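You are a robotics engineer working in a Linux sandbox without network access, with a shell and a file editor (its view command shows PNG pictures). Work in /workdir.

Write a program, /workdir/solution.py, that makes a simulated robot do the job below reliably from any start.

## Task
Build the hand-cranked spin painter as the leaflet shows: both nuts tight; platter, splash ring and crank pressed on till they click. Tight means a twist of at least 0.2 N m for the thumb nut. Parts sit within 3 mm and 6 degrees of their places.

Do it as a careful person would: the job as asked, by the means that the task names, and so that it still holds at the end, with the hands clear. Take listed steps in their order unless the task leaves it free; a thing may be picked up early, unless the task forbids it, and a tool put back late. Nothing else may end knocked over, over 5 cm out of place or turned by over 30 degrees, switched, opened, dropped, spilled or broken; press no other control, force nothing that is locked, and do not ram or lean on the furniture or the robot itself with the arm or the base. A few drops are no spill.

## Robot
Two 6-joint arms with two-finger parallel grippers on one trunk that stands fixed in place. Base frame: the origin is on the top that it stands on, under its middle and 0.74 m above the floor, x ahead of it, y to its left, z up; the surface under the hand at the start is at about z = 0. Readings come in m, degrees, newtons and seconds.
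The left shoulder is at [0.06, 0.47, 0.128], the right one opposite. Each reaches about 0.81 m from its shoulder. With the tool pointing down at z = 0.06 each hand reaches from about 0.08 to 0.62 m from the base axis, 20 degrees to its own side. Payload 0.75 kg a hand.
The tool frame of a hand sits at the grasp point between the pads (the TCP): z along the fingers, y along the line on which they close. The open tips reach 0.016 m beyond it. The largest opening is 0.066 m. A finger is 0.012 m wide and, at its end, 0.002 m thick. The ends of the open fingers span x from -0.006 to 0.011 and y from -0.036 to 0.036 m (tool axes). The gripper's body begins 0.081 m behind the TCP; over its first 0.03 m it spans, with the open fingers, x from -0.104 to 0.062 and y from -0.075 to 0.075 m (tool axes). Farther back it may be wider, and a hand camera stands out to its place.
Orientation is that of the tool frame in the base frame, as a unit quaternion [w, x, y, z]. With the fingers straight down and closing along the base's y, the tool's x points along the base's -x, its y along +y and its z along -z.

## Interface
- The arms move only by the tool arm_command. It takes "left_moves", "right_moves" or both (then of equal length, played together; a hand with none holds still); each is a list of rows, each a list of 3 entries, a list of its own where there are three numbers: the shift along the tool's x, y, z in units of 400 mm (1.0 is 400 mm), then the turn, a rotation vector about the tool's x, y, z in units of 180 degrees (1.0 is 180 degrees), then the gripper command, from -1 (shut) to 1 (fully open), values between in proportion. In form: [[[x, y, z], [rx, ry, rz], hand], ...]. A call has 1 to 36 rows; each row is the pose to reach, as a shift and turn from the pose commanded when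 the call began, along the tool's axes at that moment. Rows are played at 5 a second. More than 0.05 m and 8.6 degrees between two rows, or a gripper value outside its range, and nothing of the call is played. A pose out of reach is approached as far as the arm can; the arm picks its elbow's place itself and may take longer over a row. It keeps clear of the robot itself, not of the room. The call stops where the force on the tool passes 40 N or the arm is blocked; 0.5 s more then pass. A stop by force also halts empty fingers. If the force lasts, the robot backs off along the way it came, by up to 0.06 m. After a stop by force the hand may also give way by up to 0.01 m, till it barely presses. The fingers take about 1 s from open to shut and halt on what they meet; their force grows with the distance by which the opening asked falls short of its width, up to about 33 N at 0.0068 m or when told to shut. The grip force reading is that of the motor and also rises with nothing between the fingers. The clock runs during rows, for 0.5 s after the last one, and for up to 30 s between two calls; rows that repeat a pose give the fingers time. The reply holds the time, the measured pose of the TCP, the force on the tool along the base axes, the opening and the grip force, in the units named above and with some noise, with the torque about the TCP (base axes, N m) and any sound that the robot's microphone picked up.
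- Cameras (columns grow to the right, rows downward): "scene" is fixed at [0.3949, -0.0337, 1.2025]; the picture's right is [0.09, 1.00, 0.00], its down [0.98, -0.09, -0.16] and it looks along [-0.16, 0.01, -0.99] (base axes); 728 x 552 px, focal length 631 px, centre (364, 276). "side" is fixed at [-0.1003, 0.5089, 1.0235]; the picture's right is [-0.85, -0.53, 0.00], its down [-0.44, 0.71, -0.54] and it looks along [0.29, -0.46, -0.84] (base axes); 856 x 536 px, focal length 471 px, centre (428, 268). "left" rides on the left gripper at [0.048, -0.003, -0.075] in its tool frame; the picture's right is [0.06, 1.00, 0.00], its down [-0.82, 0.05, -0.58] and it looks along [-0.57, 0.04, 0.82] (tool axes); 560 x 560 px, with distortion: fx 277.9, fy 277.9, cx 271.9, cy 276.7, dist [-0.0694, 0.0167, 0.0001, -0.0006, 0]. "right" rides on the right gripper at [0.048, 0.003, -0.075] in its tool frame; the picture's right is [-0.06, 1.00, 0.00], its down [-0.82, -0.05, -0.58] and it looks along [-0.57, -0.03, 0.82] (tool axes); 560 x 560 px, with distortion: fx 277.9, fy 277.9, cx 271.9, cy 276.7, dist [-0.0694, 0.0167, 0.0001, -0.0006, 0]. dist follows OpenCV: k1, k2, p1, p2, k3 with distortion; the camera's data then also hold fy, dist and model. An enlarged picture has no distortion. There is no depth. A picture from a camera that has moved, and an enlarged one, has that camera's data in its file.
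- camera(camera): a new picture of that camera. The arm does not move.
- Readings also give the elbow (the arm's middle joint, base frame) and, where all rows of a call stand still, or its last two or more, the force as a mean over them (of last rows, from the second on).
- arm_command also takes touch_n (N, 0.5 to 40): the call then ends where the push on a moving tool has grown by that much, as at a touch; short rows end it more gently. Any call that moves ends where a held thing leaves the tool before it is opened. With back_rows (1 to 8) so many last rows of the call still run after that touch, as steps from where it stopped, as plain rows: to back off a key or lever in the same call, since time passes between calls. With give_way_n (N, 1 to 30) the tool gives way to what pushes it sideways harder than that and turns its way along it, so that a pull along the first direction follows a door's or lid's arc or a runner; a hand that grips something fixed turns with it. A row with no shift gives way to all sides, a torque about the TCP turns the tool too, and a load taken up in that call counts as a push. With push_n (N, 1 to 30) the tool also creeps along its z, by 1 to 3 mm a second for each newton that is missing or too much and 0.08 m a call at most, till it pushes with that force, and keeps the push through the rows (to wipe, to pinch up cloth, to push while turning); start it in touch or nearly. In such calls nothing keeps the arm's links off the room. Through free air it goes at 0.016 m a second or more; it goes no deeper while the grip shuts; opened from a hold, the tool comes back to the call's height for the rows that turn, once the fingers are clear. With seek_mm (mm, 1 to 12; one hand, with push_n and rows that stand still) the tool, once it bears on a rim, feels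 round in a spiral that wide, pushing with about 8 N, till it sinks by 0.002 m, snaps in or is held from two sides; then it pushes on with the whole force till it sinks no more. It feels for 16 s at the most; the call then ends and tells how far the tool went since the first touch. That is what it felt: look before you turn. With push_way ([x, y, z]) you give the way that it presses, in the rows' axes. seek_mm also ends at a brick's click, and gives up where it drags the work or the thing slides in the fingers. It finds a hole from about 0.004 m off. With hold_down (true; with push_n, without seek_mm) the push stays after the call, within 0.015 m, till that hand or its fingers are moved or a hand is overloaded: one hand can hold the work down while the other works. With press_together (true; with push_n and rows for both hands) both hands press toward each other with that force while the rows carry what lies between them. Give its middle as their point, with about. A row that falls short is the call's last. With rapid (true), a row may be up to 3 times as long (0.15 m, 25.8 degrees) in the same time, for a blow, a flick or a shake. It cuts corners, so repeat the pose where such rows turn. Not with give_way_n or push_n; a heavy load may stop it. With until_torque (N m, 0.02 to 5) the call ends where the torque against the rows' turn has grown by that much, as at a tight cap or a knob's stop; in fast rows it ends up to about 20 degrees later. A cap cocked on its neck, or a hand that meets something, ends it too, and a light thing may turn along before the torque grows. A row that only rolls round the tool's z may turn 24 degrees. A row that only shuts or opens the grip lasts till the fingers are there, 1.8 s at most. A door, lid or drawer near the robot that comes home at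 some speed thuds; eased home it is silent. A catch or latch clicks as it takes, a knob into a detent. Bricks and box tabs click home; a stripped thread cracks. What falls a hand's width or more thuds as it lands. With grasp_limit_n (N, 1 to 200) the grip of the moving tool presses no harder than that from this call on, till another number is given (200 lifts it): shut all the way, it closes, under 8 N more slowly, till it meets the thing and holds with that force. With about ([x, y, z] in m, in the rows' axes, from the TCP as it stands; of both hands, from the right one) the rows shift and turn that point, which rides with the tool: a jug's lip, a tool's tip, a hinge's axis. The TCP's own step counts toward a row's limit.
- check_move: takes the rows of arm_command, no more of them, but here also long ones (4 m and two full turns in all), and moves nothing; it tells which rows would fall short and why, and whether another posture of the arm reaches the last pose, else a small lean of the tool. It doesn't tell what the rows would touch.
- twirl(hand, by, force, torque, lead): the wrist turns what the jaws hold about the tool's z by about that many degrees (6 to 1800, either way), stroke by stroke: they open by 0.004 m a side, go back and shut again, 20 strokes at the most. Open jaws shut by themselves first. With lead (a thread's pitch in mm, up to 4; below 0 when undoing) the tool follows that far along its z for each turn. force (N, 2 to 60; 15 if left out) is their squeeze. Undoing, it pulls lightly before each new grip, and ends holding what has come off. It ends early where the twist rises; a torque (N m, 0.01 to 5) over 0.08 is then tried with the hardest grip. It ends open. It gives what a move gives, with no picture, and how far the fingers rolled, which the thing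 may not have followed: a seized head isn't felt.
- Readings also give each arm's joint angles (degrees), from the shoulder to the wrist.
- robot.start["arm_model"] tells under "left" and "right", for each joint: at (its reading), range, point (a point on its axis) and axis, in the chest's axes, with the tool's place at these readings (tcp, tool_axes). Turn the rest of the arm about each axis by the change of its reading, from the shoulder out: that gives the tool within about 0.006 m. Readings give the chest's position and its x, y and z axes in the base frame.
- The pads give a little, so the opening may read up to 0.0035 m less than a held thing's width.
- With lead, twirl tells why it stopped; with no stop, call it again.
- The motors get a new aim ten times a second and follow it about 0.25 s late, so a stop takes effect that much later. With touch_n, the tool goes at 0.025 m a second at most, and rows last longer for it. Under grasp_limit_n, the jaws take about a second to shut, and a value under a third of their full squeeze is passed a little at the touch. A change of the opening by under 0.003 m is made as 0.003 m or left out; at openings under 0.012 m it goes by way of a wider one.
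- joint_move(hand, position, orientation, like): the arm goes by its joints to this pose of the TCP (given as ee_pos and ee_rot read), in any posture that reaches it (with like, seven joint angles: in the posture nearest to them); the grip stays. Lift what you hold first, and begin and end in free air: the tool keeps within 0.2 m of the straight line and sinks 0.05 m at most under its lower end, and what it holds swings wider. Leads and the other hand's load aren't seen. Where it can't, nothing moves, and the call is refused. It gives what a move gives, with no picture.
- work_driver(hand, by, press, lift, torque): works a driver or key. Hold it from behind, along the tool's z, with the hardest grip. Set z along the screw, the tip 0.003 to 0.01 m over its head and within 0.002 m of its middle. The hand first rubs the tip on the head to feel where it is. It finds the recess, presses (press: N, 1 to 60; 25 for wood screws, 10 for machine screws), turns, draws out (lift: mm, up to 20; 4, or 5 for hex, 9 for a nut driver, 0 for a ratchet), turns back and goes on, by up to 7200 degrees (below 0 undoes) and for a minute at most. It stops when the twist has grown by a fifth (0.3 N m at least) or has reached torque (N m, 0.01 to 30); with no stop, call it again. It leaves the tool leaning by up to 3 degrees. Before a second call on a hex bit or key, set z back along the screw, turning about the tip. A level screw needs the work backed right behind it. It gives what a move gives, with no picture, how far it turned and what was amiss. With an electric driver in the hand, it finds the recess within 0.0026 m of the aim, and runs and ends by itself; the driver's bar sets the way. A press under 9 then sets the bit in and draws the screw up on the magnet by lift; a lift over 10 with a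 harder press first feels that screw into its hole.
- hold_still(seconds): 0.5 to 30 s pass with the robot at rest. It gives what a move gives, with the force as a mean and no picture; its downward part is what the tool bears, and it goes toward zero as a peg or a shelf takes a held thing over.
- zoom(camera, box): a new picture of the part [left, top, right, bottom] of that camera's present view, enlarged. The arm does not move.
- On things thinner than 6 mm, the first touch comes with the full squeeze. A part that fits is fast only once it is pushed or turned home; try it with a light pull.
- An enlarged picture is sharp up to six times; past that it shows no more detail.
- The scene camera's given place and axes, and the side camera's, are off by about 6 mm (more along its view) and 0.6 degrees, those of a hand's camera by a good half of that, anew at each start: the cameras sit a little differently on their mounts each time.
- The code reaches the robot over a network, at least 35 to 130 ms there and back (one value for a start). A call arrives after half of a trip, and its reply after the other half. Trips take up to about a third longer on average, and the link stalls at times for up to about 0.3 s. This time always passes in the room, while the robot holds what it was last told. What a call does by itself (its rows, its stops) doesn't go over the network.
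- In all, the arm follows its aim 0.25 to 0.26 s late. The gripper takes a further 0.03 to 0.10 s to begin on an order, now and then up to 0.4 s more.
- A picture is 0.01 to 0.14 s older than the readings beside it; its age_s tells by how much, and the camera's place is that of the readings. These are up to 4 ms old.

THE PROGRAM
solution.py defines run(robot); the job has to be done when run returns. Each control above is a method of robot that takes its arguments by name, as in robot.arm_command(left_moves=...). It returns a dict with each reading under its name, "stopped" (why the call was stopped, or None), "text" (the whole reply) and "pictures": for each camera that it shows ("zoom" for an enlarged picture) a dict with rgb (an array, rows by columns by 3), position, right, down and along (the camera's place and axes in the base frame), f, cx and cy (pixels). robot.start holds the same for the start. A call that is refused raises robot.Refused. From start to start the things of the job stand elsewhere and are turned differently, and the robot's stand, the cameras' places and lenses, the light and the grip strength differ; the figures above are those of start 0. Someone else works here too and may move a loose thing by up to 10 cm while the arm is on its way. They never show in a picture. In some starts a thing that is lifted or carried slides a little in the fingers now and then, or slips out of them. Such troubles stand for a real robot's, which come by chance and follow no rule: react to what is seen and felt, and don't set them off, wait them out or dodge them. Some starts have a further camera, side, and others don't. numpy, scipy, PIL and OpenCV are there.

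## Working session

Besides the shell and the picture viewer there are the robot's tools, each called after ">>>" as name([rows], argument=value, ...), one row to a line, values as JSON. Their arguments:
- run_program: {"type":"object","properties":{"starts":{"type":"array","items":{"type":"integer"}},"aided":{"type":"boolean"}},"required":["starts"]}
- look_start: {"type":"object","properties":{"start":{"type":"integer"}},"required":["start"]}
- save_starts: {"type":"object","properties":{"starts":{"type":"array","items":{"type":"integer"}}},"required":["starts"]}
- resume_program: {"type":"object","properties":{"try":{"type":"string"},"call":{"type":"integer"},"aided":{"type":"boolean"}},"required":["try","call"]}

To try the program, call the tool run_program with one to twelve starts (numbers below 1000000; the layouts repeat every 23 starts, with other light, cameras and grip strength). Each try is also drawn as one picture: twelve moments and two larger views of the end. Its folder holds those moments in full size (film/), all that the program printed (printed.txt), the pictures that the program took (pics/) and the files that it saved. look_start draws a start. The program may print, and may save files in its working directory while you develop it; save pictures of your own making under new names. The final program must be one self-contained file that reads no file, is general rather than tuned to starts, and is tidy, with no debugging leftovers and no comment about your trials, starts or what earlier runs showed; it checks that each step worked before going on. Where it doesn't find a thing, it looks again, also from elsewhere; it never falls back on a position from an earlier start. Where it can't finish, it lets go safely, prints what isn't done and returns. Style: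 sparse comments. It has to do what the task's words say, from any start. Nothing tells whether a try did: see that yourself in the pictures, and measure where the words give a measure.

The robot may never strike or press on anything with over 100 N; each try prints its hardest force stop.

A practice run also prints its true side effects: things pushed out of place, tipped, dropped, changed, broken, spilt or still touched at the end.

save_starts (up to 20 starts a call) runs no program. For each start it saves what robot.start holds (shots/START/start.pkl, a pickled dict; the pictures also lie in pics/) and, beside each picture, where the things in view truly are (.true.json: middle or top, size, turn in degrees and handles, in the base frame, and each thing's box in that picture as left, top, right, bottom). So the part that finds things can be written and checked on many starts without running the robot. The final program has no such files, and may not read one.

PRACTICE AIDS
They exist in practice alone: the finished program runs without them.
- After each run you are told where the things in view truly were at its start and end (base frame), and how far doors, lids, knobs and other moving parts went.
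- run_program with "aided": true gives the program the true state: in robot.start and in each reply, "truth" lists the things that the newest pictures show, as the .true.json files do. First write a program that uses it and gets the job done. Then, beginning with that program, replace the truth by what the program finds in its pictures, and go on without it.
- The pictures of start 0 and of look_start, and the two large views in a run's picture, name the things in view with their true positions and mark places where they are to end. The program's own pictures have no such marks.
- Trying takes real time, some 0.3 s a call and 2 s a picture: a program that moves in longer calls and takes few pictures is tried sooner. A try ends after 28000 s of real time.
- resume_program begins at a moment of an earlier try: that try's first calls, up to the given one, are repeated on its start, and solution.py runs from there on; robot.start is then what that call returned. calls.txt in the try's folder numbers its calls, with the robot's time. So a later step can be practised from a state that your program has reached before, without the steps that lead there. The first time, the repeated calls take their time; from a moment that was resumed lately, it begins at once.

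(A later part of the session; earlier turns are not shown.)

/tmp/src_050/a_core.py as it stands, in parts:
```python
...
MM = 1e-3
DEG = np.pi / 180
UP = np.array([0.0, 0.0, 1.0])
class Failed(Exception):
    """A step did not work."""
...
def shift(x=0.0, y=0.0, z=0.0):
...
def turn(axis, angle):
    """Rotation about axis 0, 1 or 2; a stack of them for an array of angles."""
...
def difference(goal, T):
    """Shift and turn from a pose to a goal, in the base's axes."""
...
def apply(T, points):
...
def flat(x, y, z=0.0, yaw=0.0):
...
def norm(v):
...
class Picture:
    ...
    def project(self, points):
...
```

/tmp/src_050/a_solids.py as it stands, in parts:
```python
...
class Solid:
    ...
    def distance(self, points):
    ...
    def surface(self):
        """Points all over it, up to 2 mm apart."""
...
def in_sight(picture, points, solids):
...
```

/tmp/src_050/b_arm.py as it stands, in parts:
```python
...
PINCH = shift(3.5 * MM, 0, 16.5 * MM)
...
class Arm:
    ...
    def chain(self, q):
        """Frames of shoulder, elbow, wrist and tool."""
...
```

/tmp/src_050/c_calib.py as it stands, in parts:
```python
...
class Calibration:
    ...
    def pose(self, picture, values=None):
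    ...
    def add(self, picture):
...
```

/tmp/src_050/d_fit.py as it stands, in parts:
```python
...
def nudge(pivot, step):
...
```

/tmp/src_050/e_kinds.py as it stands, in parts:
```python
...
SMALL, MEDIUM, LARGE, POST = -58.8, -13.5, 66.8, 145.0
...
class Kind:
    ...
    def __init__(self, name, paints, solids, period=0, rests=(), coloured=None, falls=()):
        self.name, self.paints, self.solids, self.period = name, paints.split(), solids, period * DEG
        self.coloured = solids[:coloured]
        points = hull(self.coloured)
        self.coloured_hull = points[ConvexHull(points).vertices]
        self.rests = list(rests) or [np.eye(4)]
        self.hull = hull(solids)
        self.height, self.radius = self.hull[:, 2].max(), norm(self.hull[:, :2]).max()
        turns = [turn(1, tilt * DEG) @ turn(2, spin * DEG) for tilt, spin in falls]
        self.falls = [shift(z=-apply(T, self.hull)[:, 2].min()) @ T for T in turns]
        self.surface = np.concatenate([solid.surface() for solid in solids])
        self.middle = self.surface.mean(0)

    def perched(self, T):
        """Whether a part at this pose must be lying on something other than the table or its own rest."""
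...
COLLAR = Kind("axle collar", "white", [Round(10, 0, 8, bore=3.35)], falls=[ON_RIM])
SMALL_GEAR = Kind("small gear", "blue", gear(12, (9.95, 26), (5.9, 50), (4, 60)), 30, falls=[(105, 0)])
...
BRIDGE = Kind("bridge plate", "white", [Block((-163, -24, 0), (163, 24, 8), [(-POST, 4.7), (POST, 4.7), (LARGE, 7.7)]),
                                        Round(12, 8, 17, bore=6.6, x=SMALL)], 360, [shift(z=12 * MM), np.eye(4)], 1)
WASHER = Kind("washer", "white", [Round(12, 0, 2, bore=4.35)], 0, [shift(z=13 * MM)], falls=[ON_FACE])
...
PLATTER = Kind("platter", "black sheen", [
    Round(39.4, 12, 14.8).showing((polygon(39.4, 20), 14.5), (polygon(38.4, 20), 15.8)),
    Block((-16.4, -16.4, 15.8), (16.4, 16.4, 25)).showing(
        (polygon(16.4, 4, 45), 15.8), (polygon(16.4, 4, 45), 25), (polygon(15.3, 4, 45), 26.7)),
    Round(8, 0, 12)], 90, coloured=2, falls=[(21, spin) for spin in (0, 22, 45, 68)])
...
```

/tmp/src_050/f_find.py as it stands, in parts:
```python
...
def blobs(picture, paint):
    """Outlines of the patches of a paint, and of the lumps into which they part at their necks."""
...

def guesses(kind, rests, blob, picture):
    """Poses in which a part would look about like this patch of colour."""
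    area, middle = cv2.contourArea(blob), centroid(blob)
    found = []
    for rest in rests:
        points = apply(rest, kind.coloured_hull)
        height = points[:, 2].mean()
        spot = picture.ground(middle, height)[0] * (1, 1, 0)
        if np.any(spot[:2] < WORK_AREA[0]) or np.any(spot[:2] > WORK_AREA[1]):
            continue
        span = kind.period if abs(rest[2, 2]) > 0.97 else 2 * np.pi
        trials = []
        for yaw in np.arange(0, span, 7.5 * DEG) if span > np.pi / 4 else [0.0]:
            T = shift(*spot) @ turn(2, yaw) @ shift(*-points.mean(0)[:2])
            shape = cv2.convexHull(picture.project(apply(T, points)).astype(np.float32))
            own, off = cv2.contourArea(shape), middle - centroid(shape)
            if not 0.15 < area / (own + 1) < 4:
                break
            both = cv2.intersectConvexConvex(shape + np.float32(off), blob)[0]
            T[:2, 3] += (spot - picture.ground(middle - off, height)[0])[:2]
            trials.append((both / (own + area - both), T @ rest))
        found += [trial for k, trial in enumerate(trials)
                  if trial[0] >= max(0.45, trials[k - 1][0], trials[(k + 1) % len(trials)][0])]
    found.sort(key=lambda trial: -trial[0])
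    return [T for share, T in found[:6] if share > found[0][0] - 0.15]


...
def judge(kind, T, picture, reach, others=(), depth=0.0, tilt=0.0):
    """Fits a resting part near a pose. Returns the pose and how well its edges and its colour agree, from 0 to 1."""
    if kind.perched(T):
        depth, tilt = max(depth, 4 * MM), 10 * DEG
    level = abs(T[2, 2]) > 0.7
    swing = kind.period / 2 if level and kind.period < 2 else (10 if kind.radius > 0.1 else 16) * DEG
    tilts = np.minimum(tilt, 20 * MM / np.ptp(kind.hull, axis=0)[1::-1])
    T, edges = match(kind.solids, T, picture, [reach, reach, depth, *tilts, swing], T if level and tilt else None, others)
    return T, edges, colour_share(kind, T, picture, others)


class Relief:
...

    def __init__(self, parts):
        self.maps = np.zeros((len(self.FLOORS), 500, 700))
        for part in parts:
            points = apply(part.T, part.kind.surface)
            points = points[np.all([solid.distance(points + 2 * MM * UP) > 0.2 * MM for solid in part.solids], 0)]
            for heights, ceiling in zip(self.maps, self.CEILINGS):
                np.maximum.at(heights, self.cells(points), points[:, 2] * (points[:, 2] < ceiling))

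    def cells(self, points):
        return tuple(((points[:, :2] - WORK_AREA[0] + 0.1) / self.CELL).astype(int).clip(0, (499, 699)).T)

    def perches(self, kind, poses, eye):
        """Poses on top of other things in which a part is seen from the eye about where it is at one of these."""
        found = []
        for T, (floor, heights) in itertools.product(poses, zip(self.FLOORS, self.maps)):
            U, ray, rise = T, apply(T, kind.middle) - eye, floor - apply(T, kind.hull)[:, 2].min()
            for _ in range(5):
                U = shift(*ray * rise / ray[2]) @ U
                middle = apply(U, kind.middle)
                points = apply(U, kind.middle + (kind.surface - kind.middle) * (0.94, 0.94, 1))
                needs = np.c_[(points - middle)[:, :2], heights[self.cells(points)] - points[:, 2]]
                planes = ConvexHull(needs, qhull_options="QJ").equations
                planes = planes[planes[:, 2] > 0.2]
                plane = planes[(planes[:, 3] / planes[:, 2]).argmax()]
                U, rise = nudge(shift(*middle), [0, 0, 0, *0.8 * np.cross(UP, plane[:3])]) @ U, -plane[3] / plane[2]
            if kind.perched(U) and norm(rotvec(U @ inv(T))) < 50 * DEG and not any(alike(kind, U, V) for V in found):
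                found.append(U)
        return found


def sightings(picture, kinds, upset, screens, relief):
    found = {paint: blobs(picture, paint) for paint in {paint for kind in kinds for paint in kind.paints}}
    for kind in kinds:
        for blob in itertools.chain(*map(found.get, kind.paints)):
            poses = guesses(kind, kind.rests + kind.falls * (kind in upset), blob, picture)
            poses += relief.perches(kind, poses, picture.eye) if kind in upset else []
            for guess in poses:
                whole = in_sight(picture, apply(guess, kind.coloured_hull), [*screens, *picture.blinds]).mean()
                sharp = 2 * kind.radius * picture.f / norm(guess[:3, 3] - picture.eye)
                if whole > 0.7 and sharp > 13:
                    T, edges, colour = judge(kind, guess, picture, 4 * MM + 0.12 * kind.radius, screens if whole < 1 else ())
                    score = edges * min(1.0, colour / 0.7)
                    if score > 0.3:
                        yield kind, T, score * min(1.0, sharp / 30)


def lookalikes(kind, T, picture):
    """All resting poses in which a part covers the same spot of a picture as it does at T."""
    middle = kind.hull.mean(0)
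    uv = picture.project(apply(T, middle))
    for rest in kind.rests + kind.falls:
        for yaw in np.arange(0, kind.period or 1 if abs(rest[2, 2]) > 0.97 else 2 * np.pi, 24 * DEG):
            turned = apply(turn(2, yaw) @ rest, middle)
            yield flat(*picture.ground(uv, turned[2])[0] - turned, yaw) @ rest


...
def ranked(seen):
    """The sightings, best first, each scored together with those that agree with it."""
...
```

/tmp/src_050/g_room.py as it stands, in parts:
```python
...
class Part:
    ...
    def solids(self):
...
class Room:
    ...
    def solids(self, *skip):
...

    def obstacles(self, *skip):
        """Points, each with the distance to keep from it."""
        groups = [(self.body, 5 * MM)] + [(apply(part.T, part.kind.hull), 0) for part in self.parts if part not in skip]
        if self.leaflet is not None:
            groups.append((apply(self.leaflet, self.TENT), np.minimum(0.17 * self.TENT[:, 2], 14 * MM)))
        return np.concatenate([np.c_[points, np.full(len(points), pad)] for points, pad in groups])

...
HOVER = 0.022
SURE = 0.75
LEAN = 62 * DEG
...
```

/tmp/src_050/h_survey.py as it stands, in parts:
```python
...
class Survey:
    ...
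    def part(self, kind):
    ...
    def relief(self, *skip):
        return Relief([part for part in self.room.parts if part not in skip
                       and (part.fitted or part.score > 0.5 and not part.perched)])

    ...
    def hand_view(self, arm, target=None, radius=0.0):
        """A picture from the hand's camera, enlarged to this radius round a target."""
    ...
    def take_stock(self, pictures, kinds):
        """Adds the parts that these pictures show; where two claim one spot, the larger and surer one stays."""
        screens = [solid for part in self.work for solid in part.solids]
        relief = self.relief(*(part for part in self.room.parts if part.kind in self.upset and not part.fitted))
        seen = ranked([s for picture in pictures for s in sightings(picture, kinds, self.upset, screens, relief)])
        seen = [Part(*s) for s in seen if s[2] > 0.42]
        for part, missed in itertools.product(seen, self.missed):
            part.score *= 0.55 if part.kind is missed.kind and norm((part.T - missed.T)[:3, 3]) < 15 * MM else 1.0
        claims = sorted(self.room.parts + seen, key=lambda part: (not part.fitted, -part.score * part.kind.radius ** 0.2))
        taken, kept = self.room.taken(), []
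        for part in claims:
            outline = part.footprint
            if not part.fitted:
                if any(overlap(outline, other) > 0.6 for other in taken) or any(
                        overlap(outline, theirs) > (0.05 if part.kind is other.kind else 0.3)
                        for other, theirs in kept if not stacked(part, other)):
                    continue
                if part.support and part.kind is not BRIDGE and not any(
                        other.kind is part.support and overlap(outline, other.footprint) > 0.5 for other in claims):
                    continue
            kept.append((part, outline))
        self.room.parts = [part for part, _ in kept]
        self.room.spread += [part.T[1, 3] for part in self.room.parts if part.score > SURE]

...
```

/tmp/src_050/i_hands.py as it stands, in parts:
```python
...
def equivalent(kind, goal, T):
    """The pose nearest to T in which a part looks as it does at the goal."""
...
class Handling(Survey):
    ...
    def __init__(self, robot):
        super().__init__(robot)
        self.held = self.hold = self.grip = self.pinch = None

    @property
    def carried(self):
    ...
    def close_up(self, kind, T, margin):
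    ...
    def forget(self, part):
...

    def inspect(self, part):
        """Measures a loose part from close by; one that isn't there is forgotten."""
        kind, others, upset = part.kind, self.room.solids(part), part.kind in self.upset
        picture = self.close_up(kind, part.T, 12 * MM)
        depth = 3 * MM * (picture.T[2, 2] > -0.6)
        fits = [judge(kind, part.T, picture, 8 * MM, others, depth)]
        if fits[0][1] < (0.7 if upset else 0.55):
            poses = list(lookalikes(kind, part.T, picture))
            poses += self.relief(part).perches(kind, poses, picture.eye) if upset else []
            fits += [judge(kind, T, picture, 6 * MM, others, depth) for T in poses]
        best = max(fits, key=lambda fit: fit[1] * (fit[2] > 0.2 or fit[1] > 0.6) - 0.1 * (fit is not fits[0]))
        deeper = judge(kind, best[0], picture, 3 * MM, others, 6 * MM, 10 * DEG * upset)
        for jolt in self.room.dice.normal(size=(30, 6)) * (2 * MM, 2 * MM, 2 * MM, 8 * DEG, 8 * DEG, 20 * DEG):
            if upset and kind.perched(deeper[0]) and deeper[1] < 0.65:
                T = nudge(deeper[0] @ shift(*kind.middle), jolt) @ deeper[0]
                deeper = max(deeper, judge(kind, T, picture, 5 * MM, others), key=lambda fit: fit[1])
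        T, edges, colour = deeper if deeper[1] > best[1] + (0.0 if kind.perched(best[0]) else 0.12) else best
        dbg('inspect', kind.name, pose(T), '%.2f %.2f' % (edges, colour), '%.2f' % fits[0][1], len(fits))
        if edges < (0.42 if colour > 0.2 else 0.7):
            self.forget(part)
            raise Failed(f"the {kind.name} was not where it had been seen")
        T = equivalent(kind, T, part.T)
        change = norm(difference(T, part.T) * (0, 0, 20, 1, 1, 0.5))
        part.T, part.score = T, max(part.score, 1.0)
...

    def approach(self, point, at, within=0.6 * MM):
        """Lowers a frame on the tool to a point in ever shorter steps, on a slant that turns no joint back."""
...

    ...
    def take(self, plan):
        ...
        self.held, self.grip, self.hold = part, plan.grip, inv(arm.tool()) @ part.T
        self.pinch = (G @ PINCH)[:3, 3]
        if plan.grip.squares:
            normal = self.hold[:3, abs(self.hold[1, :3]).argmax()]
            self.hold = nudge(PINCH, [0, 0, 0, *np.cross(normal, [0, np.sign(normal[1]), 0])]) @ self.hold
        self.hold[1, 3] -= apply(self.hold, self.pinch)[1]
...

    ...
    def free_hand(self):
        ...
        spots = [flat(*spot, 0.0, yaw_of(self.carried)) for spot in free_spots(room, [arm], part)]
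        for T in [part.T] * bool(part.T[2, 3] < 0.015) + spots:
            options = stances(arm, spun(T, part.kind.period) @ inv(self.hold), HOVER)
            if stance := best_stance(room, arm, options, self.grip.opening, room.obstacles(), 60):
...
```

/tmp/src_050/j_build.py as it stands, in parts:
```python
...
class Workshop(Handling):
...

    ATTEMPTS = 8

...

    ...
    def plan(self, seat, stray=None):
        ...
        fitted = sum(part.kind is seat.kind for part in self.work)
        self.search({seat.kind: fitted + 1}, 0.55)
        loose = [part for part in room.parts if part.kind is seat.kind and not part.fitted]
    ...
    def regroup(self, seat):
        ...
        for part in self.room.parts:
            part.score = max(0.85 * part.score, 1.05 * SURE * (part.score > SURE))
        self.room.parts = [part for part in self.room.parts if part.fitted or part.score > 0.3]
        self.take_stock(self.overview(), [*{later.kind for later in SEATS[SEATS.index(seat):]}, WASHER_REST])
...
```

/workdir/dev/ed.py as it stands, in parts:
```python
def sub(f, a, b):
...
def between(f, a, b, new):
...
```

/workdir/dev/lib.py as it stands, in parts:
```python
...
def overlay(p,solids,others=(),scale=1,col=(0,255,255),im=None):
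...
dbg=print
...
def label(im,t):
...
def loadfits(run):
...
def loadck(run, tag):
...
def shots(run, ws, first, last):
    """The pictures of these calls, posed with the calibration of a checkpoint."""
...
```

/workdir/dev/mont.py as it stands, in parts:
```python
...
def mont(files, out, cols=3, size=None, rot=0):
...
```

View /workdir/v/f.png

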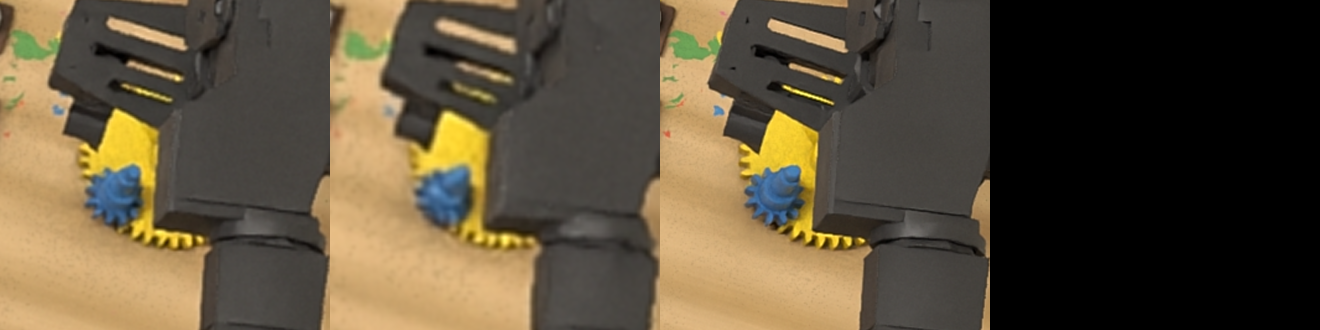

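```bash
cd /workdir/dev; cat > /tmp/p.py <<'E'
from ed import *
sub('e_kinds.py','''        turns = [turn(1, tilt * DEG) @ turn(2, spin * DEG) for tilt, spin in falls]
        self.falls = [shift(z=-apply(T, self.hull)[:, 2].min()) @ T for T in turns]
        self.surface = np.concatenate([solid.surface() for solid in solids])
        self.middle = self.surface.mean(0)
''','''        self.falls = [self.toppled(*fall) for fall in falls]
        self.surface = np.concatenate([solid.surface() for solid in solids])
        self.middle = self.surface.mean(0)

    def toppled(self, tilt, spin):
        T = turn(1, tilt * DEG) @ turn(2, spin * DEG)
        return shift(z=-apply(T, self.hull)[:, 2].min()) @ T
''')
sub('f_find.py','def guesses(kind, rests, blob, picture):','def guesses(kind, rests, blob, picture, count=6):')
sub('f_find.py','found[:6]','found[:count]')
sub('f_find.py','''                planes = planes[planes[:, 2] > 0.2]
''','''                planes = planes[planes[:, 2] >= min(0.2, planes[:, 2].max())]
''')
between('f_find.py','def sightings(','def lookalikes(','''def sightings(picture, kinds, upset, screens, relief, hints):
    """Parts that a picture shows: by their patches of colour, and by their edges alone near some hinted poses."""
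    found = {paint: blobs(picture, paint) for paint in {paint for kind in kinds for paint in kind.paints}}
    for kind in kinds:
        starts = [(T, 16 * MM) for T in hints.get(kind, ())]
        for blob in itertools.chain(*map(found.get, kind.paints)):
            poses = guesses(kind, kind.rests + kind.falls * (kind in upset), blob, picture)
            poses += relief.perches(kind, poses, picture.eye) if kind in upset else []
            starts += [(T, 4 * MM + 0.12 * kind.radius) for T in poses]
        for guess, reach in starts:
            whole = in_sight(picture, apply(guess, kind.coloured_hull), [*screens, *picture.blinds]).mean()
            sharp = 2 * kind.radius * picture.f / norm(guess[:3, 3] - picture.eye)
            if whole > 0.7 and sharp > 13:
                T, edges, colour = judge(kind, guess, picture, reach, screens if whole < 1 else ())
                score = edges * min(1.0, colour / 0.7)
                if score > 0.3:
                    yield kind, T, score * min(1.0, sharp / 30)


def tumbled(kind, T, picture):
    """Poses, of any tilt and height, that fit a patch of colour about where a picture shows a part at T."""
    spot = tuple(picture.project(apply(T, kind.middle)))
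    near = [blob for paint in kind.paints for blob in blobs(picture, paint) if cv2.pointPolygonTest(blob, spot, True) > -15]
    spins = (0, 90, 180, 270) if kind.period > np.pi else (0,)
    rests = [shift(z=floor * MM) @ kind.toppled(tilt, spin)
             for tilt in range(0, 181, 15) for spin in spins for floor in range(0, 70, 9)]
    return [U for blob in sorted(near, key=cv2.contourArea)[-3:] for U in guesses(kind, rests, blob, picture, 12)]


''')
sub('g_room.py','SURE = 0.75','SURE, LIKELY = 0.75, 0.52')
sub('g_room.py','''    def obstacles(self, *skip):''','''    def bears(self, part, T):
        """Whether a part at this pose would rest on something known, and not inside it."""
        points = apply(T, part.kind.surface[::3])
        return abs(min(points[:, 2].min(), *(solid.distance(points).min() for solid in self.solids(part)))) < 5 * MM

    def obstacles(self, *skip):''')
sub('h_survey.py','part.score > 0.5 and','part.score > LIKELY and')
sub('h_survey.py','''        seen = ranked([s for picture in pictures for s in sightings(picture, kinds, self.upset, screens, relief)])
''','''        plate = self.part(BRIDGE)
        hints = {kind: [plate.T @ shift(x * MM, 0, 8 * MM) for x in range(-150, 151, 20) if abs(x - SMALL) > 15]
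                 for kind in self.upset & {COLLAR, WASHER} if plate}  # These are as white as the plate.
        seen = ranked([s for picture in pictures for s in sightings(picture, kinds, self.upset, screens, relief, hints)])
''')
between('i_hands.py','    def inspect(self, part):','    def approach(','''    def recognise(self, part):
        """The pose of a loose part as seen from close by, and how well its edges and its colour agree."""
        kind, others, upset = part.kind, self.room.solids(part), part.kind in self.upset
        picture = self.close_up(kind, part.T, 12 * MM)
        depth = 3 * MM * (picture.T[2, 2] > -0.6)
        best = first = judge(kind, part.T, picture, 8 * MM, others, depth)

        def merit(fit):
            T, edges, colour = fit
            return edges * (colour > 0.2 or edges > 0.6) + 0.1 * (fit is first) - 0.15 * (
                kind.perched(T) and not self.room.bears(part, T))

        def better(poses, *freedom):
            return max(best, *(judge(kind, T, picture, 6 * MM, others, *freedom) for T in poses), best, key=merit)

        if best[1] < (0.7 if upset else 0.55):
            poses = list(lookalikes(kind, part.T, picture))
            best = better(poses + (self.relief(part).perches(kind, poses, picture.eye) if upset else []), depth)
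        if upset and best[1] < 0.55:
            best = better(tumbled(kind, part.T, self.hand_view(self.active)), 8 * MM, 10 * DEG)
        deeper = judge(kind, best[0], picture, 3 * MM, others, 6 * MM, 10 * DEG * upset)
        if deeper[1] > best[1] + 0.12:
            best = deeper
        for jolt in self.room.dice.normal(size=(30, 6)) * (2 * MM, 2 * MM, 2 * MM, 8 * DEG, 8 * DEG, 20 * DEG):
            if upset and kind.perched(best[0]) and best[1] < 0.65:
                best = better([nudge(best[0] @ shift(*kind.middle), jolt) @ best[0]])
        return best

    def inspect(self, part):
        """Measures a loose part; one that isn't there is forgotten."""
        kind = part.kind
        T, edges, colour = self.recognise(part)
        dbg('inspect', kind.name, pose(T), '%.2f %.2f' % (edges, colour), 'perched %s' % self.room.bears(part, T) if kind.perched(T) else '')
        if edges < (0.42 if colour > 0.2 and (not kind.perched(T) or self.room.bears(part, T)) else 0.7):
            self.forget(part)
            raise Failed(f"the {kind.name} was not where it had been seen")
        T = equivalent(kind, T, part.T)
        change = norm(difference(T, part.T) * (0, 0, 20, 1, 1, 0.5))
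        part.T, part.score = T, max(part.score, 1.0)
        if change > 0.2:
            part.score = 2.5
            raise Failed(f"the {kind.name} lies otherwise than it had seemed")

''')
sub('i_hands.py','''        self.held = self.hold = self.grip = self.pinch = None
''','''        self.held = self.hold = self.grip = self.pinch = None
        self.origins = {}
''')
sub('i_hands.py','''        self.pinch = (G @ PINCH)[:3, 3]
''','''        self.pinch = (G @ PINCH)[:3, 3]
        if not part.perched:
            self.origins[kind] = part.T
''')
sub('i_hands.py','''        for T in [part.T] * bool(part.T[2, 3] < 0.015) + spots:
''','''        origin = [self.origins.get(part.kind, part.T)]
        for T in origin * (origin[0] is part.T and not part.perched) + spots + origin:
''')
sub('j_build.py','''            part.score = max(0.85 * part.score, 1.05 * SURE * (part.score > SURE))
''','''            part.score = max(0.85 * part.score, *(1.05 * level * (part.score > level) for level in (SURE, LIKELY)))
''')
sub('j_build.py','fitted + 1}, 0.55)','fitted + 1}, LIKELY)')
sub('j_build.py','ATTEMPTS = 8','ATTEMPTS = 12')
E
PYTHONPATH=.:$PYTHONPATH python /tmp/p.py
cat > s4.py <<'E'
import sys; sys.path.insert(0,'/workdir/dev')
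from lib import *
CASES={'a':('051_start79','2',133,160,COLLAR),'b':('049_start49','g10',817,985,WASHER),'c':('051_start79','g10',1180,1283,WASHER),'d':('051_start71','1',0,0,COLLAR)}
for c in sys.argv[1]:
    run,ck,a,b,kind=CASES[c]; ws=loadck(run,ck); t=time.time(); ws.upset.add(kind); ws.missed=[]
    ws.room.parts=[p for p in ws.room.parts if p.fitted or p.kind is not kind]
    allp=shots(run,ws,a,b)
    for pics in ([p for p in allp if p.source in ws.fixed][:16 if 'side' in ws.fixed else 11], [p for p in allp if p.source in ws.arms]):
        ws.take_stock(pics,[kind]); print(c,kind.name,len(pics),'%.0f s'%(time.time()-t), pose(ws.part(BRIDGE).T))
        for p in sorted([p for p in ws.room.parts if p.kind is kind and not p.fitted],key=lambda p:-p.score): print('  ',pose(p.T),'%.2f'%p.score,'perched'*p.perched)
E
python s4.py abc
```

```text
a axle collar 16 6 s [302.0 -7.7 12.0 | -91.1 tilt 0.0]
   [-11.6 -311.4 0.0 | 0.0 tilt 0.0] 1.27 
   [304.2 21.0 15.8 | -91.1 tilt 0.8] 1.26 perched
   [153.6 106.0 42.8 | -0.3 tilt 2.8] 1.16 perched
   [317.8 5.7 11.0 | -91.1 tilt 2.5] 0.96 perched
   [384.2 -95.7 16.3 | 0.0 tilt 13.7] 0.65 perched
   [382.1 -44.2 16.3 | 0.3 tilt 12.4] 0.61 perched
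   [288.7 -64.6 17.4 | -91.1 tilt 6.7] 0.56 perched
   [309.2 -155.4 17.7 | -92.9 tilt 18.1] 0.48 perched
a axle collar 6 8 s [302.0 -7.7 12.0 | -91.1 tilt 0.0]
   [303.4 21.2 19.3 | -91.1 tilt 1.0] 1.29 perched
   [-11.6 -311.4 0.0 | 0.0 tilt 0.0] 1.27 
   [153.6 106.0 42.8 | -0.3 tilt 2.8] 1.16 perched
   [317.8 5.7 11.0 | -91.1 tilt 2.5] 0.96 perched
   [384.2 -95.7 16.3 | 0.0 tilt 13.7] 0.65 perched
   [382.1 -44.2 16.3 | 0.3 tilt 12.4] 0.61 perched
   [288.7 -64.6 17.4 | -91.1 tilt 6.7] 0.56 perched
   [309.2 -155.4 17.7 | -92.9 tilt 18.1] 0.48 perched
b washer 16 5 s [282.2 -19.9 53.0 | -85.5 tilt 0.0]
   [489.6 -146.7 13.0 | 0.0 tilt 0.0] 1.67 
   [289.6 105.3 56.4 | -85.5 tilt 2.1] 1.52 perched
b washer 30 10 s [282.2 -19.9 53.0 | -85.5 tilt 0.0]
   [489.6 -146.7 13.0 | 0.0 tilt 0.0] 1.67 
   [289.6 105.3 56.4 | -85.5 tilt 2.1] 1.52 perched
c washer 16 4 s [185.2 4.6 53.0 | -91.8 tilt 0.0]
   [199.6 24.7 58.7 | -91.9 tilt 4.2] 1.26 perched
c washer 14 6 s [185.2 4.6 53.0 | -91.8 tilt 0.0]
   [199.6 24.7 58.7 | -91.9 tilt 4.2] 1.26 perched
```

```bash
cd /workdir/dev; cat > /tmp/p.py <<'E'
from ed import *
between('g_room.py','    def bears(self, part, T):','    def obstacles(','')
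between('f_find.py','''    def __init__(self, parts):
        self.maps''','    def cells(','''    def __init__(self, parts):
        self.parts = parts

    @functools.cached_property
    def maps(self):
        maps = np.zeros((len(self.FLOORS), 500, 700))
        for part in self.parts:
            points = apply(part.T, part.kind.surface)
            points = points[np.all([solid.distance(points + 2 * MM * UP) > 0.2 * MM for solid in part.solids], 0)]
            for heights, ceiling in zip(maps, self.CEILINGS):
                np.maximum.at(heights, self.cells(points), points[:, 2] * (points[:, 2] < ceiling))
        return maps

    def allows(self, kind, T):
        """Whether a part can lie at this pose: neither in the air nor inside something."""
        if not kind.perched(T):
            return True
        points = apply(T, kind.surface[::3])
        gaps = [solid.distance(points).min() for part in self.parts for solid in part.solids]
        return abs(min([points[:, 2].min(), *gaps])) < 5 * MM

''')
sub('f_find.py','''                if score > 0.3:
''','''                if score > 0.3 and relief.allows(kind, T):
''')
sub('f_find.py','''        depth, tilt = max(depth, 4 * MM), 10 * DEG''','''        depth, tilt = max(depth, 4 * MM * (norm(T[:3, 3] - picture.eye) < 0.3)), 10 * DEG''')
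sub('i_hands.py','def recognise(self, part):','def recognise(self, part, relief):')
sub('i_hands.py','''            return edges * (colour > 0.2 or edges > 0.6) + 0.1 * (fit is first) - 0.15 * (
                kind.perched(T) and not self.room.bears(part, T))
''','''            return edges * (colour > 0.2 or edges > 0.6) + 0.1 * (fit is first) + 0.15 * relief.allows(kind, T)
''')
sub('i_hands.py','''            return max(best, *(judge(kind, T, picture, 6 * MM, others, *freedom) for T in poses), best, key=merit)''',
'''            return max([best, *(judge(kind, T, picture, 6 * MM, others, *freedom) for T in poses)], key=merit)''')
sub('i_hands.py','(self.relief(part).perches(','(relief.perches(')
sub('i_hands.py','''        kind = part.kind
        T, edges, colour = self.recognise(part)
''','''        kind, relief = part.kind, self.relief(part)
        T, edges, colour = self.recognise(part, relief)
''')
sub('i_hands.py',"'perched %s' % self.room.bears(part, T) if kind.perched(T) else ''","'perched %s' % relief.allows(kind, T) if kind.perched(T) else ''")
sub('i_hands.py','(not kind.perched(T) or self.room.bears(part, T))','relief.allows(kind, T)')
E
PYTHONPATH=.:$PYTHONPATH python /tmp/p.py; python s4.py ab > /tmp/o1.txt &
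cat > s5.py <<'E'
"""Replays close-up recognition: the hand view is the picture of that call, the wide view the last whole one or the close-up."""
import sys; sys.path.insert(0,'/workdir/dev')
from lib import *
CASES={'a':('051_start76','3',SMALL_GEAR,[584,687,790]),'b':('051_start78','3',SMALL_GEAR,[424,525,726]),'c':('051_start79','2',COLLAR,[207,230,262,305,328]),
 'd':('049_start47','14',PLATTER,[1507,1510]),'e':('051_start72','8',BRIDGE,[572])}
ims=[]
for c in sys.argv[1]:
    run,ck,kind,calls=CASES[c]; ws=loadck(run,ck); ws.upset.add(kind); ws.missed=[]; fits=loadfits(run)
    ws.room.parts=[p for p in ws.room.parts if p.fitted or p.kind is not kind]
    for call in calls:
        f=[f for f in fits if f['picture'].call==call][0]; p=f['picture']; t=time.time()
        part=Part(kind,f['T'] if c!='d' else flat(0.289,0.097,0.073)); ws.room.parts.append(part); ws.close_up=ws.hand_view=lambda *a:p
        try: ws.inspect(part)
        except Failed as e: print('   ',e,'%.0f s'%(time.time()-t))
        if part in ws.room.parts: ws.room.parts.remove(part)
        sc=300/p.rgb.shape[1]; ims.append(label(overlay(p,part.solids,(),sc,im=cv2.resize(p.rgb,None,fx=sc,fy=sc)),str(call)))
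    del fits
mont(ims,'/workdir/v/f.png',5)
E
python s5.py abcde; wait; cat /tmp/o1.txt
```

```text
inspect small gear [405.1 -420.2 0.0 | 2.0 tilt 0.0] 0.31 0.88 
    the small gear was not where it had been seen 6 s
inspect small gear [404.1 -422.4 0.0 | 1.5 tilt 0.0] 0.30 0.97 
    the small gear was not where it had been seen 4 s
inspect small gear [402.1 -420.5 10.5 | 1.2 tilt 0.1] 0.67 0.95 perched False
    the small gear was not where it had been seen 6 s
inspect small gear [391.2 -115.2 41.8 | 4.5 tilt 114.6] 0.31 0.80 perched True
    the small gear was not where it had been seen 11 s
inspect small gear [392.6 -113.7 40.4 | -36.7 tilt 111.8] 0.25 0.79 perched True
    the small gear was not where it had been seen 14 s
inspect small gear [383.2 -109.4 13.7 | 154.4 tilt 57.6] 0.72 0.82 perched True
    the small gear lies otherwise than it had seemed 6 s
inspect axle collar [383.7 -92.6 21.0 | -148.9 tilt 25.3] 0.45 1.00 perched True
    the axle collar lies otherwise than it had seemed 7 s
inspect axle collar [378.6 -93.3 29.8 | 1.6 tilt 27.5] 0.48 1.00 perched False
    the axle collar was not where it had been seen 7 s
inspect axle collar [157.1 74.7 29.6 | 46.6 tilt 98.6] 0.07 0.58 perched True
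    the axle collar was not where it had been seen 8 s
inspect axle collar [182.1 27.1 39.3 | -127.9 tilt 91.3] 0.18 0.96 perched True
    the axle collar was not where it had been seen 5 s
inspect axle collar [163.5 89.1 0.0 | 0.0 tilt 0.0] 0.00 0.00 
    the axle collar was not where it had been seen 2 s
inspect platter [283.9 94.9 71.1 | -5.7 tilt 23.0] 0.62 0.92 perched True
    the platter lies otherwise than it had seemed 16 s
inspect platter [282.7 95.1 70.3 | -6.3 tilt 18.4] 0.47 0.88 perched True
    the platter lies otherwise than it had seemed 17 s
inspect bridge plate [358.2 -15.5 12.5 | -87.6 tilt 19.0] 0.56 0.94 perched True
a axle collar 16 8 s [302.0 -7.7 12.0 | -91.1 tilt 0.0]
   [-11.6 -311.4 0.0 | 0.0 tilt 0.0] 1.27 
   [302.9 20.7 19.9 | -91.1 tilt 0.9] 1.25 perched
   [383.1 -44.5 14.0 | -0.3 tilt 12.6] 0.60 perched
   [385.8 -92.6 14.0 | -0.0 tilt 11.4] 0.59 perched
   [283.4 -59.3 20.8 | -91.2 tilt 4.4] 0.55 perched
   [310.8 -158.7 16.5 | -91.4 tilt 20.8] 0.50 perched
a axle collar 6 12 s [302.0 -7.7 12.0 | -91.1 tilt 0.0]
   [303.4 21.2 19.3 | -91.1 tilt 1.0] 1.29 perched
   [-11.6 -311.4 0.0 | 0.0 tilt 0.0] 1.27 
   [383.1 -44.5 14.0 | -0.3 tilt 12.6] 0.60 perched
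   [385.8 -92.6 14.0 | -0.0 tilt 11.4] 0.59 perched
   [283.4 -59.3 20.8 | -91.2 tilt 4.4] 0.55 perched
   [310.8 -158.7 16.5 | -91.4 tilt 20.8] 0.50 perched
b washer 16 8 s [282.2 -19.9 53.0 | -85.5 tilt 0.0]
   [489.6 -146.7 13.0 | 0.0 tilt 0.0] 1.67 
   [290.8 105.4 61.5 | -85.5 tilt 1.9] 1.04 perched
b washer 30 14 s [282.2 -19.9 53.0 | -85.5 tilt 0.0]
   [489.6 -146.7 13.0 | 0.0 tilt 0.0] 1.67 
   [290.8 105.3 60.9 | -85.5 tilt 1.8] 1.44 perched
```

View /workdir/v/f.png

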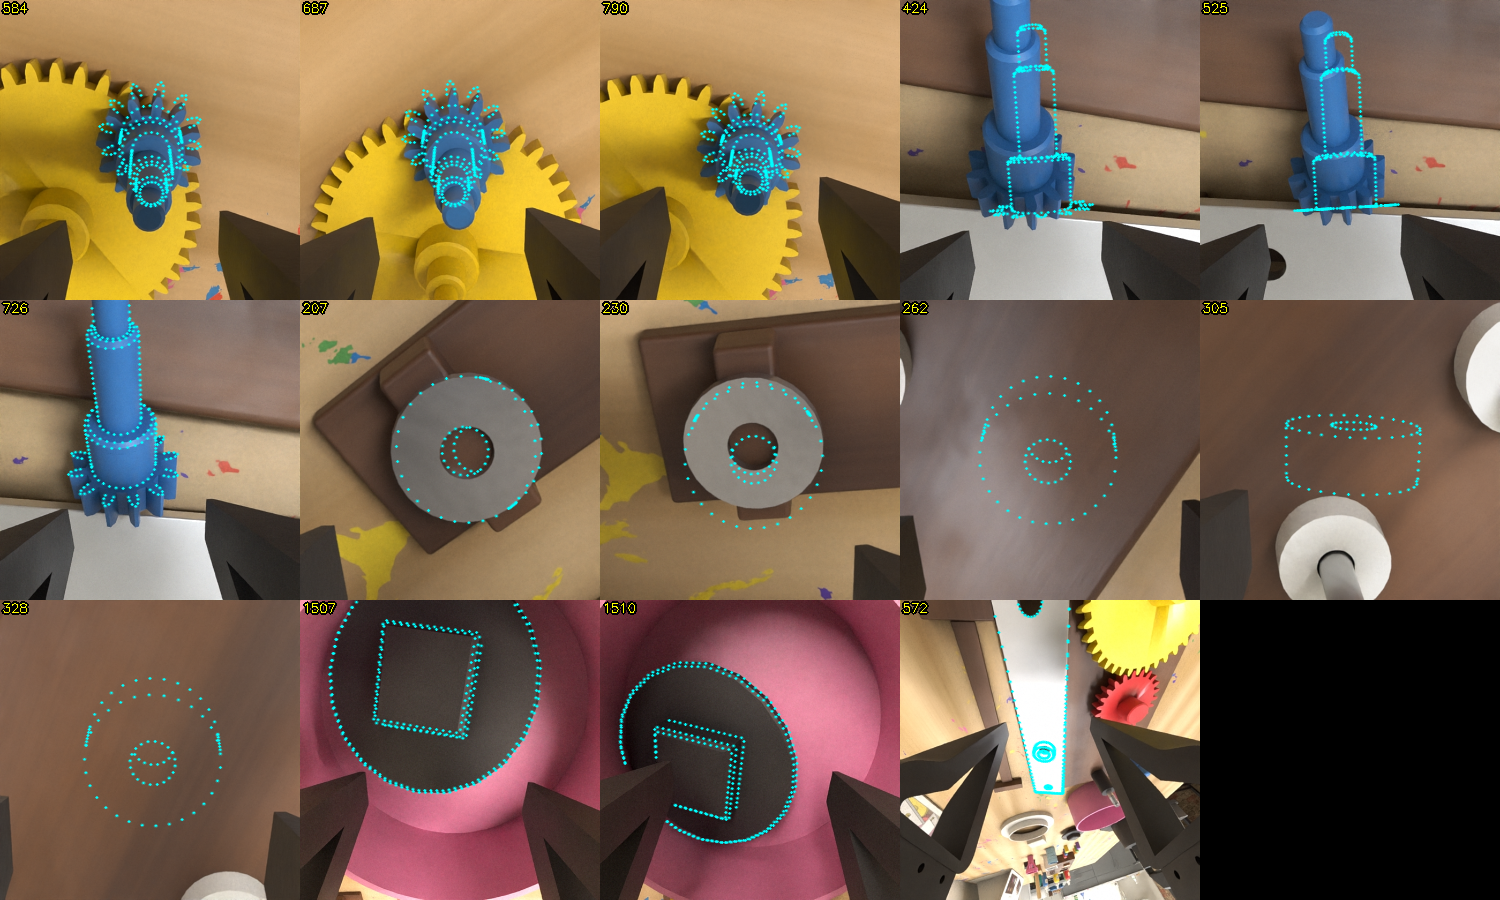

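```bash
cd /workdir/dev; cat > /tmp/t5.py <<'E'
import sys; sys.path.insert(0,'/workdir/dev')
from lib import *
for run,ck,calls in (('051_start76','3',[584,687]),('051_start78','3',[424,525])):
    ws=loadck(run,ck); fits=loadfits(run); kind=SMALL_GEAR
    ws.room.parts=[p for p in ws.room.parts if p.fitted or p.kind is not kind]; others=ws.room.solids()
    for call in calls:
        f=[f for f in fits if f['picture'].call==call][0]; p=f['picture']; t=time.time()
        g=tumbled(kind,f['T'],p); print(run,call,len(g),'%.1f s'%(time.time()-t))
        for T in g[-12:]:
            a=judge(kind,T,p,6*MM,others,8*MM,10*DEG); b=judge(kind,T,p,3*MM,others,5*MM,5*DEG)
            print('  ',pose(T),'->',pose(a[0]),'%.2f'%a[1],'|',pose(b[0]),'%.2f'%b[1])
E
python /tmp/t5.py
```

```text
051_start76 584 14 0.7 s
   [406.4 -419.3 0.0 | 0.0 tilt 0.0] -> [405.7 -419.2 1.2 | 0.9 tilt 0.3] 0.28 | [405.8 -419.2 1.0 | 0.9 tilt 0.3] 0.28
   [403.4 -419.9 9.0 | 0.0 tilt 0.0] -> [406.1 -420.3 1.2 | -0.3 tilt 0.4] 0.34 | [402.2 -420.3 9.5 | 1.2 tilt 0.9] 0.47
   [405.5 -418.4 13.5 | -135.0 tilt 15.0] -> [410.3 -422.4 13.0 | -120.3 tilt 9.8] 0.16 | [406.1 -419.4 15.2 | -135.6 tilt 6.4] 0.32
   [405.9 -420.3 13.5 | 165.0 tilt 15.0] -> [416.0 -416.2 15.4 | 149.9 tilt 18.9] 0.19 | [408.3 -422.4 14.9 | 165.2 tilt 8.7] 0.19
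   [405.9 -419.3 13.5 | -165.0 tilt 15.0] -> [406.2 -418.9 11.8 | -165.7 tilt 4.8] 0.31 | [405.5 -419.3 14.4 | -162.6 tilt 4.9] 0.32
   [410.0 -418.9 8.6 | -172.5 tilt 30.0] -> [413.2 -419.2 10.3 | -158.3 tilt 10.6] 0.25 | [410.0 -417.2 8.7 | 164.2 tilt 19.5] 0.16
   [407.2 -418.9 17.6 | -165.0 tilt 30.0] -> [416.6 -415.9 11.3 | -164.9 tilt 14.6] 0.23 | [412.8 -416.5 22.4 | -166.1 tilt 16.6] 0.20
   [403.1 -420.8 22.5 | 172.5 tilt 15.0] -> [403.4 -418.7 24.6 | 142.6 tilt 19.5] 0.18 | [402.6 -420.5 15.8 | 167.4 tilt 3.8] 0.35
   [402.7 -419.2 22.5 | -142.5 tilt 15.0] -> [407.0 -412.7 25.7 | -127.2 tilt 15.2] 0.15 | [403.7 -420.1 22.5 | -165.3 tilt 7.4] 0.26
   [408.3 -417.8 4.5 | -135.0 tilt 15.0] -> [409.4 -420.3 7.6 | -135.7 tilt 7.0] 0.29 | [406.1 -420.5 5.5 | -143.1 tilt 2.8] 0.29
   [408.8 -419.7 4.5 | 165.0 tilt 15.0] -> [414.0 -419.4 5.5 | 179.6 tilt 9.7] 0.21 | [411.3 -422.3 1.4 | 175.1 tilt 5.8] 0.23
   [408.8 -418.9 4.5 | -172.5 tilt 15.0] -> [413.0 -415.4 4.1 | -157.7 tilt 10.0] 0.19 | [410.2 -420.3 5.7 | -157.2 tilt 5.6] 0.29
051_start76 687 11 0.4 s
   [405.8 -422.7 0.0 | 0.0 tilt 0.0] -> [405.4 -422.4 1.4 | -0.4 tilt 0.1] 0.23 | [405.5 -422.5 1.0 | -0.5 tilt 0.1] 0.22
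   [403.1 -421.1 9.0 | 0.0 tilt 0.0] -> [402.2 -420.7 11.6 | 0.3 tilt 0.4] 0.36 | [402.4 -420.7 11.1 | 0.2 tilt 0.4] 0.35
   [406.5 -423.0 17.6 | 150.0 tilt 30.0] -> [410.3 -423.8 20.1 | 173.6 tilt 15.0] 0.16 | [409.8 -422.9 12.1 | 134.2 tilt 21.1] 0.19
   [404.7 -423.1 13.5 | 120.0 tilt 15.0] -> [407.4 -421.7 13.9 | 104.0 tilt 8.2] 0.14 | [408.4 -425.9 13.9 | 105.1 tilt 9.9] 0.23
   [405.7 -421.5 13.5 | 180.0 tilt 15.0] -> [415.5 -427.0 7.3 | 166.0 tilt 14.7] 0.18 | [405.5 -423.2 13.4 | 180.0 tilt 5.9] 0.27
   [408.9 -424.4 8.6 | 150.0 tilt 30.0] -> [417.4 -430.0 14.7 | 155.8 tilt 19.7] 0.15 | [411.7 -421.3 8.7 | 129.1 tilt 19.3] 0.17
   [402.3 -421.6 22.5 | 127.5 tilt 15.0] -> [399.9 -414.1 21.9 | 164.7 tilt 4.6] 0.13 | [404.8 -422.1 16.6 | 119.7 tilt 6.8] 0.26
   [403.2 -420.2 22.5 | 172.5 tilt 15.0] -> [409.2 -424.3 24.8 | 157.9 tilt 14.2] 0.18 | [403.8 -421.7 23.2 | 162.2 tilt 7.8] 0.28
   [408.2 -423.0 4.5 | 180.0 tilt 15.0] -> [406.2 -424.0 8.4 | 166.7 tilt 5.5] 0.29 | [406.2 -418.5 15.1 | 163.9 tilt 18.0] 0.14
   [407.2 -424.6 4.5 | 120.0 tilt 15.0] -> [413.3 -429.3 14.9 | 105.1 tilt 17.8] 0.22 | [406.1 -423.7 10.9 | 105.2 tilt 6.3] 0.31
   [407.9 -423.9 4.5 | 150.0 tilt 15.0] -> [409.5 -427.5 7.4 | 110.8 tilt 21.2] 0.15 | [406.1 -424.0 9.9 | 135.0 tilt 4.9] 0.33
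051_start78 424 10 0.4 s
   [381.6 -108.7 12.2 | -172.5 tilt 45.0] -> [381.1 -106.7 17.3 | 166.7 tilt 45.2] 0.13 | [381.8 -109.0 12.4 | -172.4 tilt 55.4] 0.32
   [391.4 -108.1 19.4 | 7.5 tilt 105.0] -> [391.4 -108.1 35.3 | 2.5 tilt 105.3] 0.17 | [394.4 -107.4 19.2 | -18.7 tilt 104.8] 0.20
   [384.3 -108.7 33.5 | 7.5 tilt 120.0] -> [390.4 -102.9 41.2 | -12.7 tilt 118.2] 0.17 | [382.2 -108.7 29.8 | 24.9 tilt 130.4] 0.21
   [370.4 -109.5 26.6 | -172.5 tilt 30.0] -> [372.2 -103.4 28.2 | -171.8 tilt 25.5] 0.11 | [374.5 -107.0 29.4 | 155.6 tilt 20.0] 0.11
   [392.0 -107.9 17.3 | -172.5 tilt 90.0] -> [393.0 -107.8 21.3 | -178.4 tilt 85.6] 0.21 | [394.8 -108.1 18.0 | -97.2 tilt 89.7] 0.19
   [371.6 -109.8 17.6 | -172.5 tilt 30.0] -> [375.5 -102.3 20.1 | 164.1 tilt 21.6] 0.13 | [369.3 -109.9 15.6 | -156.6 tilt 20.4] 0.19
   [389.4 -108.0 28.4 | 7.5 tilt 105.0] -> [394.7 -106.9 28.6 | 22.4 tilt 106.6] 0.23 | [392.5 -105.4 33.1 | 41.3 tilt 106.5] 0.18
   [375.2 -109.5 45.3 | 7.5 tilt 135.0] -> [388.1 -102.8 47.9 | 32.8 tilt 124.7] 0.13 | [383.2 -111.4 51.4 | 46.3 tilt 132.8] 0.22
   [387.6 -108.0 15.0 | -172.5 tilt 60.0] -> [386.3 -108.3 6.2 | -172.5 tilt 64.8] 0.31 | [383.1 -108.3 10.4 | -160.9 tilt 56.5] 0.26
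   [380.5 -108.4 21.2 | -172.5 tilt 45.0] -> [376.6 -109.2 16.5 | -172.9 tilt 45.2] 0.18 | [379.5 -107.0 20.2 | -172.5 tilt 35.2] 0.18
051_start78 525 22 0.7 s
   [372.3 -110.8 22.5 | 142.5 tilt 15.0] -> [364.2 -112.0 20.4 | 142.2 tilt 9.9] 0.14 | [374.9 -115.0 25.0 | 128.1 tilt 14.5] 0.15
   [379.5 -108.7 12.2 | -172.5 tilt 45.0] -> [381.6 -105.3 14.1 | -171.9 tilt 34.8] 0.19 | [381.8 -108.7 9.5 | -171.7 tilt 55.7] 0.33
   [390.0 -108.8 19.4 | 7.5 tilt 105.0] -> [394.3 -101.5 31.9 | -19.3 tilt 104.6] 0.18 | [394.3 -112.3 22.0 | 22.2 tilt 105.7] 0.17
   [382.3 -106.5 33.5 | 15.0 tilt 120.0] -> [387.9 -114.4 51.4 | 1.1 tilt 111.4] 0.22 | [383.3 -107.8 35.3 | 11.1 tilt 119.9] 0.22
   [390.1 -108.4 17.3 | -172.5 tilt 90.0] -> [394.7 -108.1 24.9 | 3.5 tilt 99.6] 0.21 | [394.1 -106.7 17.0 | -113.5 tilt 89.4] 0.24
   [387.5 -105.1 28.4 | 15.0 tilt 105.0] -> [392.4 -99.8 27.7 | 23.0 tilt 104.3] 0.18 | [391.9 -101.6 33.6 | -11.2 tilt 104.1] 0.16
   [378.2 -108.1 21.2 | -172.5 tilt 45.0] -> [379.9 -104.8 23.2 | -172.4 tilt 34.8] 0.19 | [382.4 -109.3 14.1 | -156.2 tilt 56.6] 0.47
   [385.2 -108.2 15.0 | -172.5 tilt 60.0] -> [386.8 -109.8 7.4 | -171.4 tilt 65.5] 0.32 | [383.5 -109.0 13.1 | -150.5 tilt 58.4] 0.55
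   [373.9 -107.6 45.3 | 15.0 tilt 135.0] -> [387.2 -110.0 47.8 | 53.9 tilt 129.0] 0.21 | [383.4 -109.6 48.2 | 59.3 tilt 121.6] 0.16
   [388.6 -108.1 16.7 | -172.5 tilt 75.0] -> [388.3 -108.3 16.4 | -172.7 tilt 73.8] 0.28 | [385.7 -108.6 12.8 | -174.2 tilt 63.6] 0.35
   [367.7 -109.7 35.6 | 180.0 tilt 30.0] -> [372.9 -104.9 29.1 | -179.7 tilt 17.8] 0.16 | [373.9 -109.7 34.1 | 179.4 tilt 20.3] 0.16
   [380.3 -106.0 42.5 | 15.0 tilt 120.0] -> [390.3 -102.9 42.1 | 59.9 tilt 115.5] 0.17 | [377.5 -109.7 37.1 | 37.7 tilt 116.2] 0.17
```

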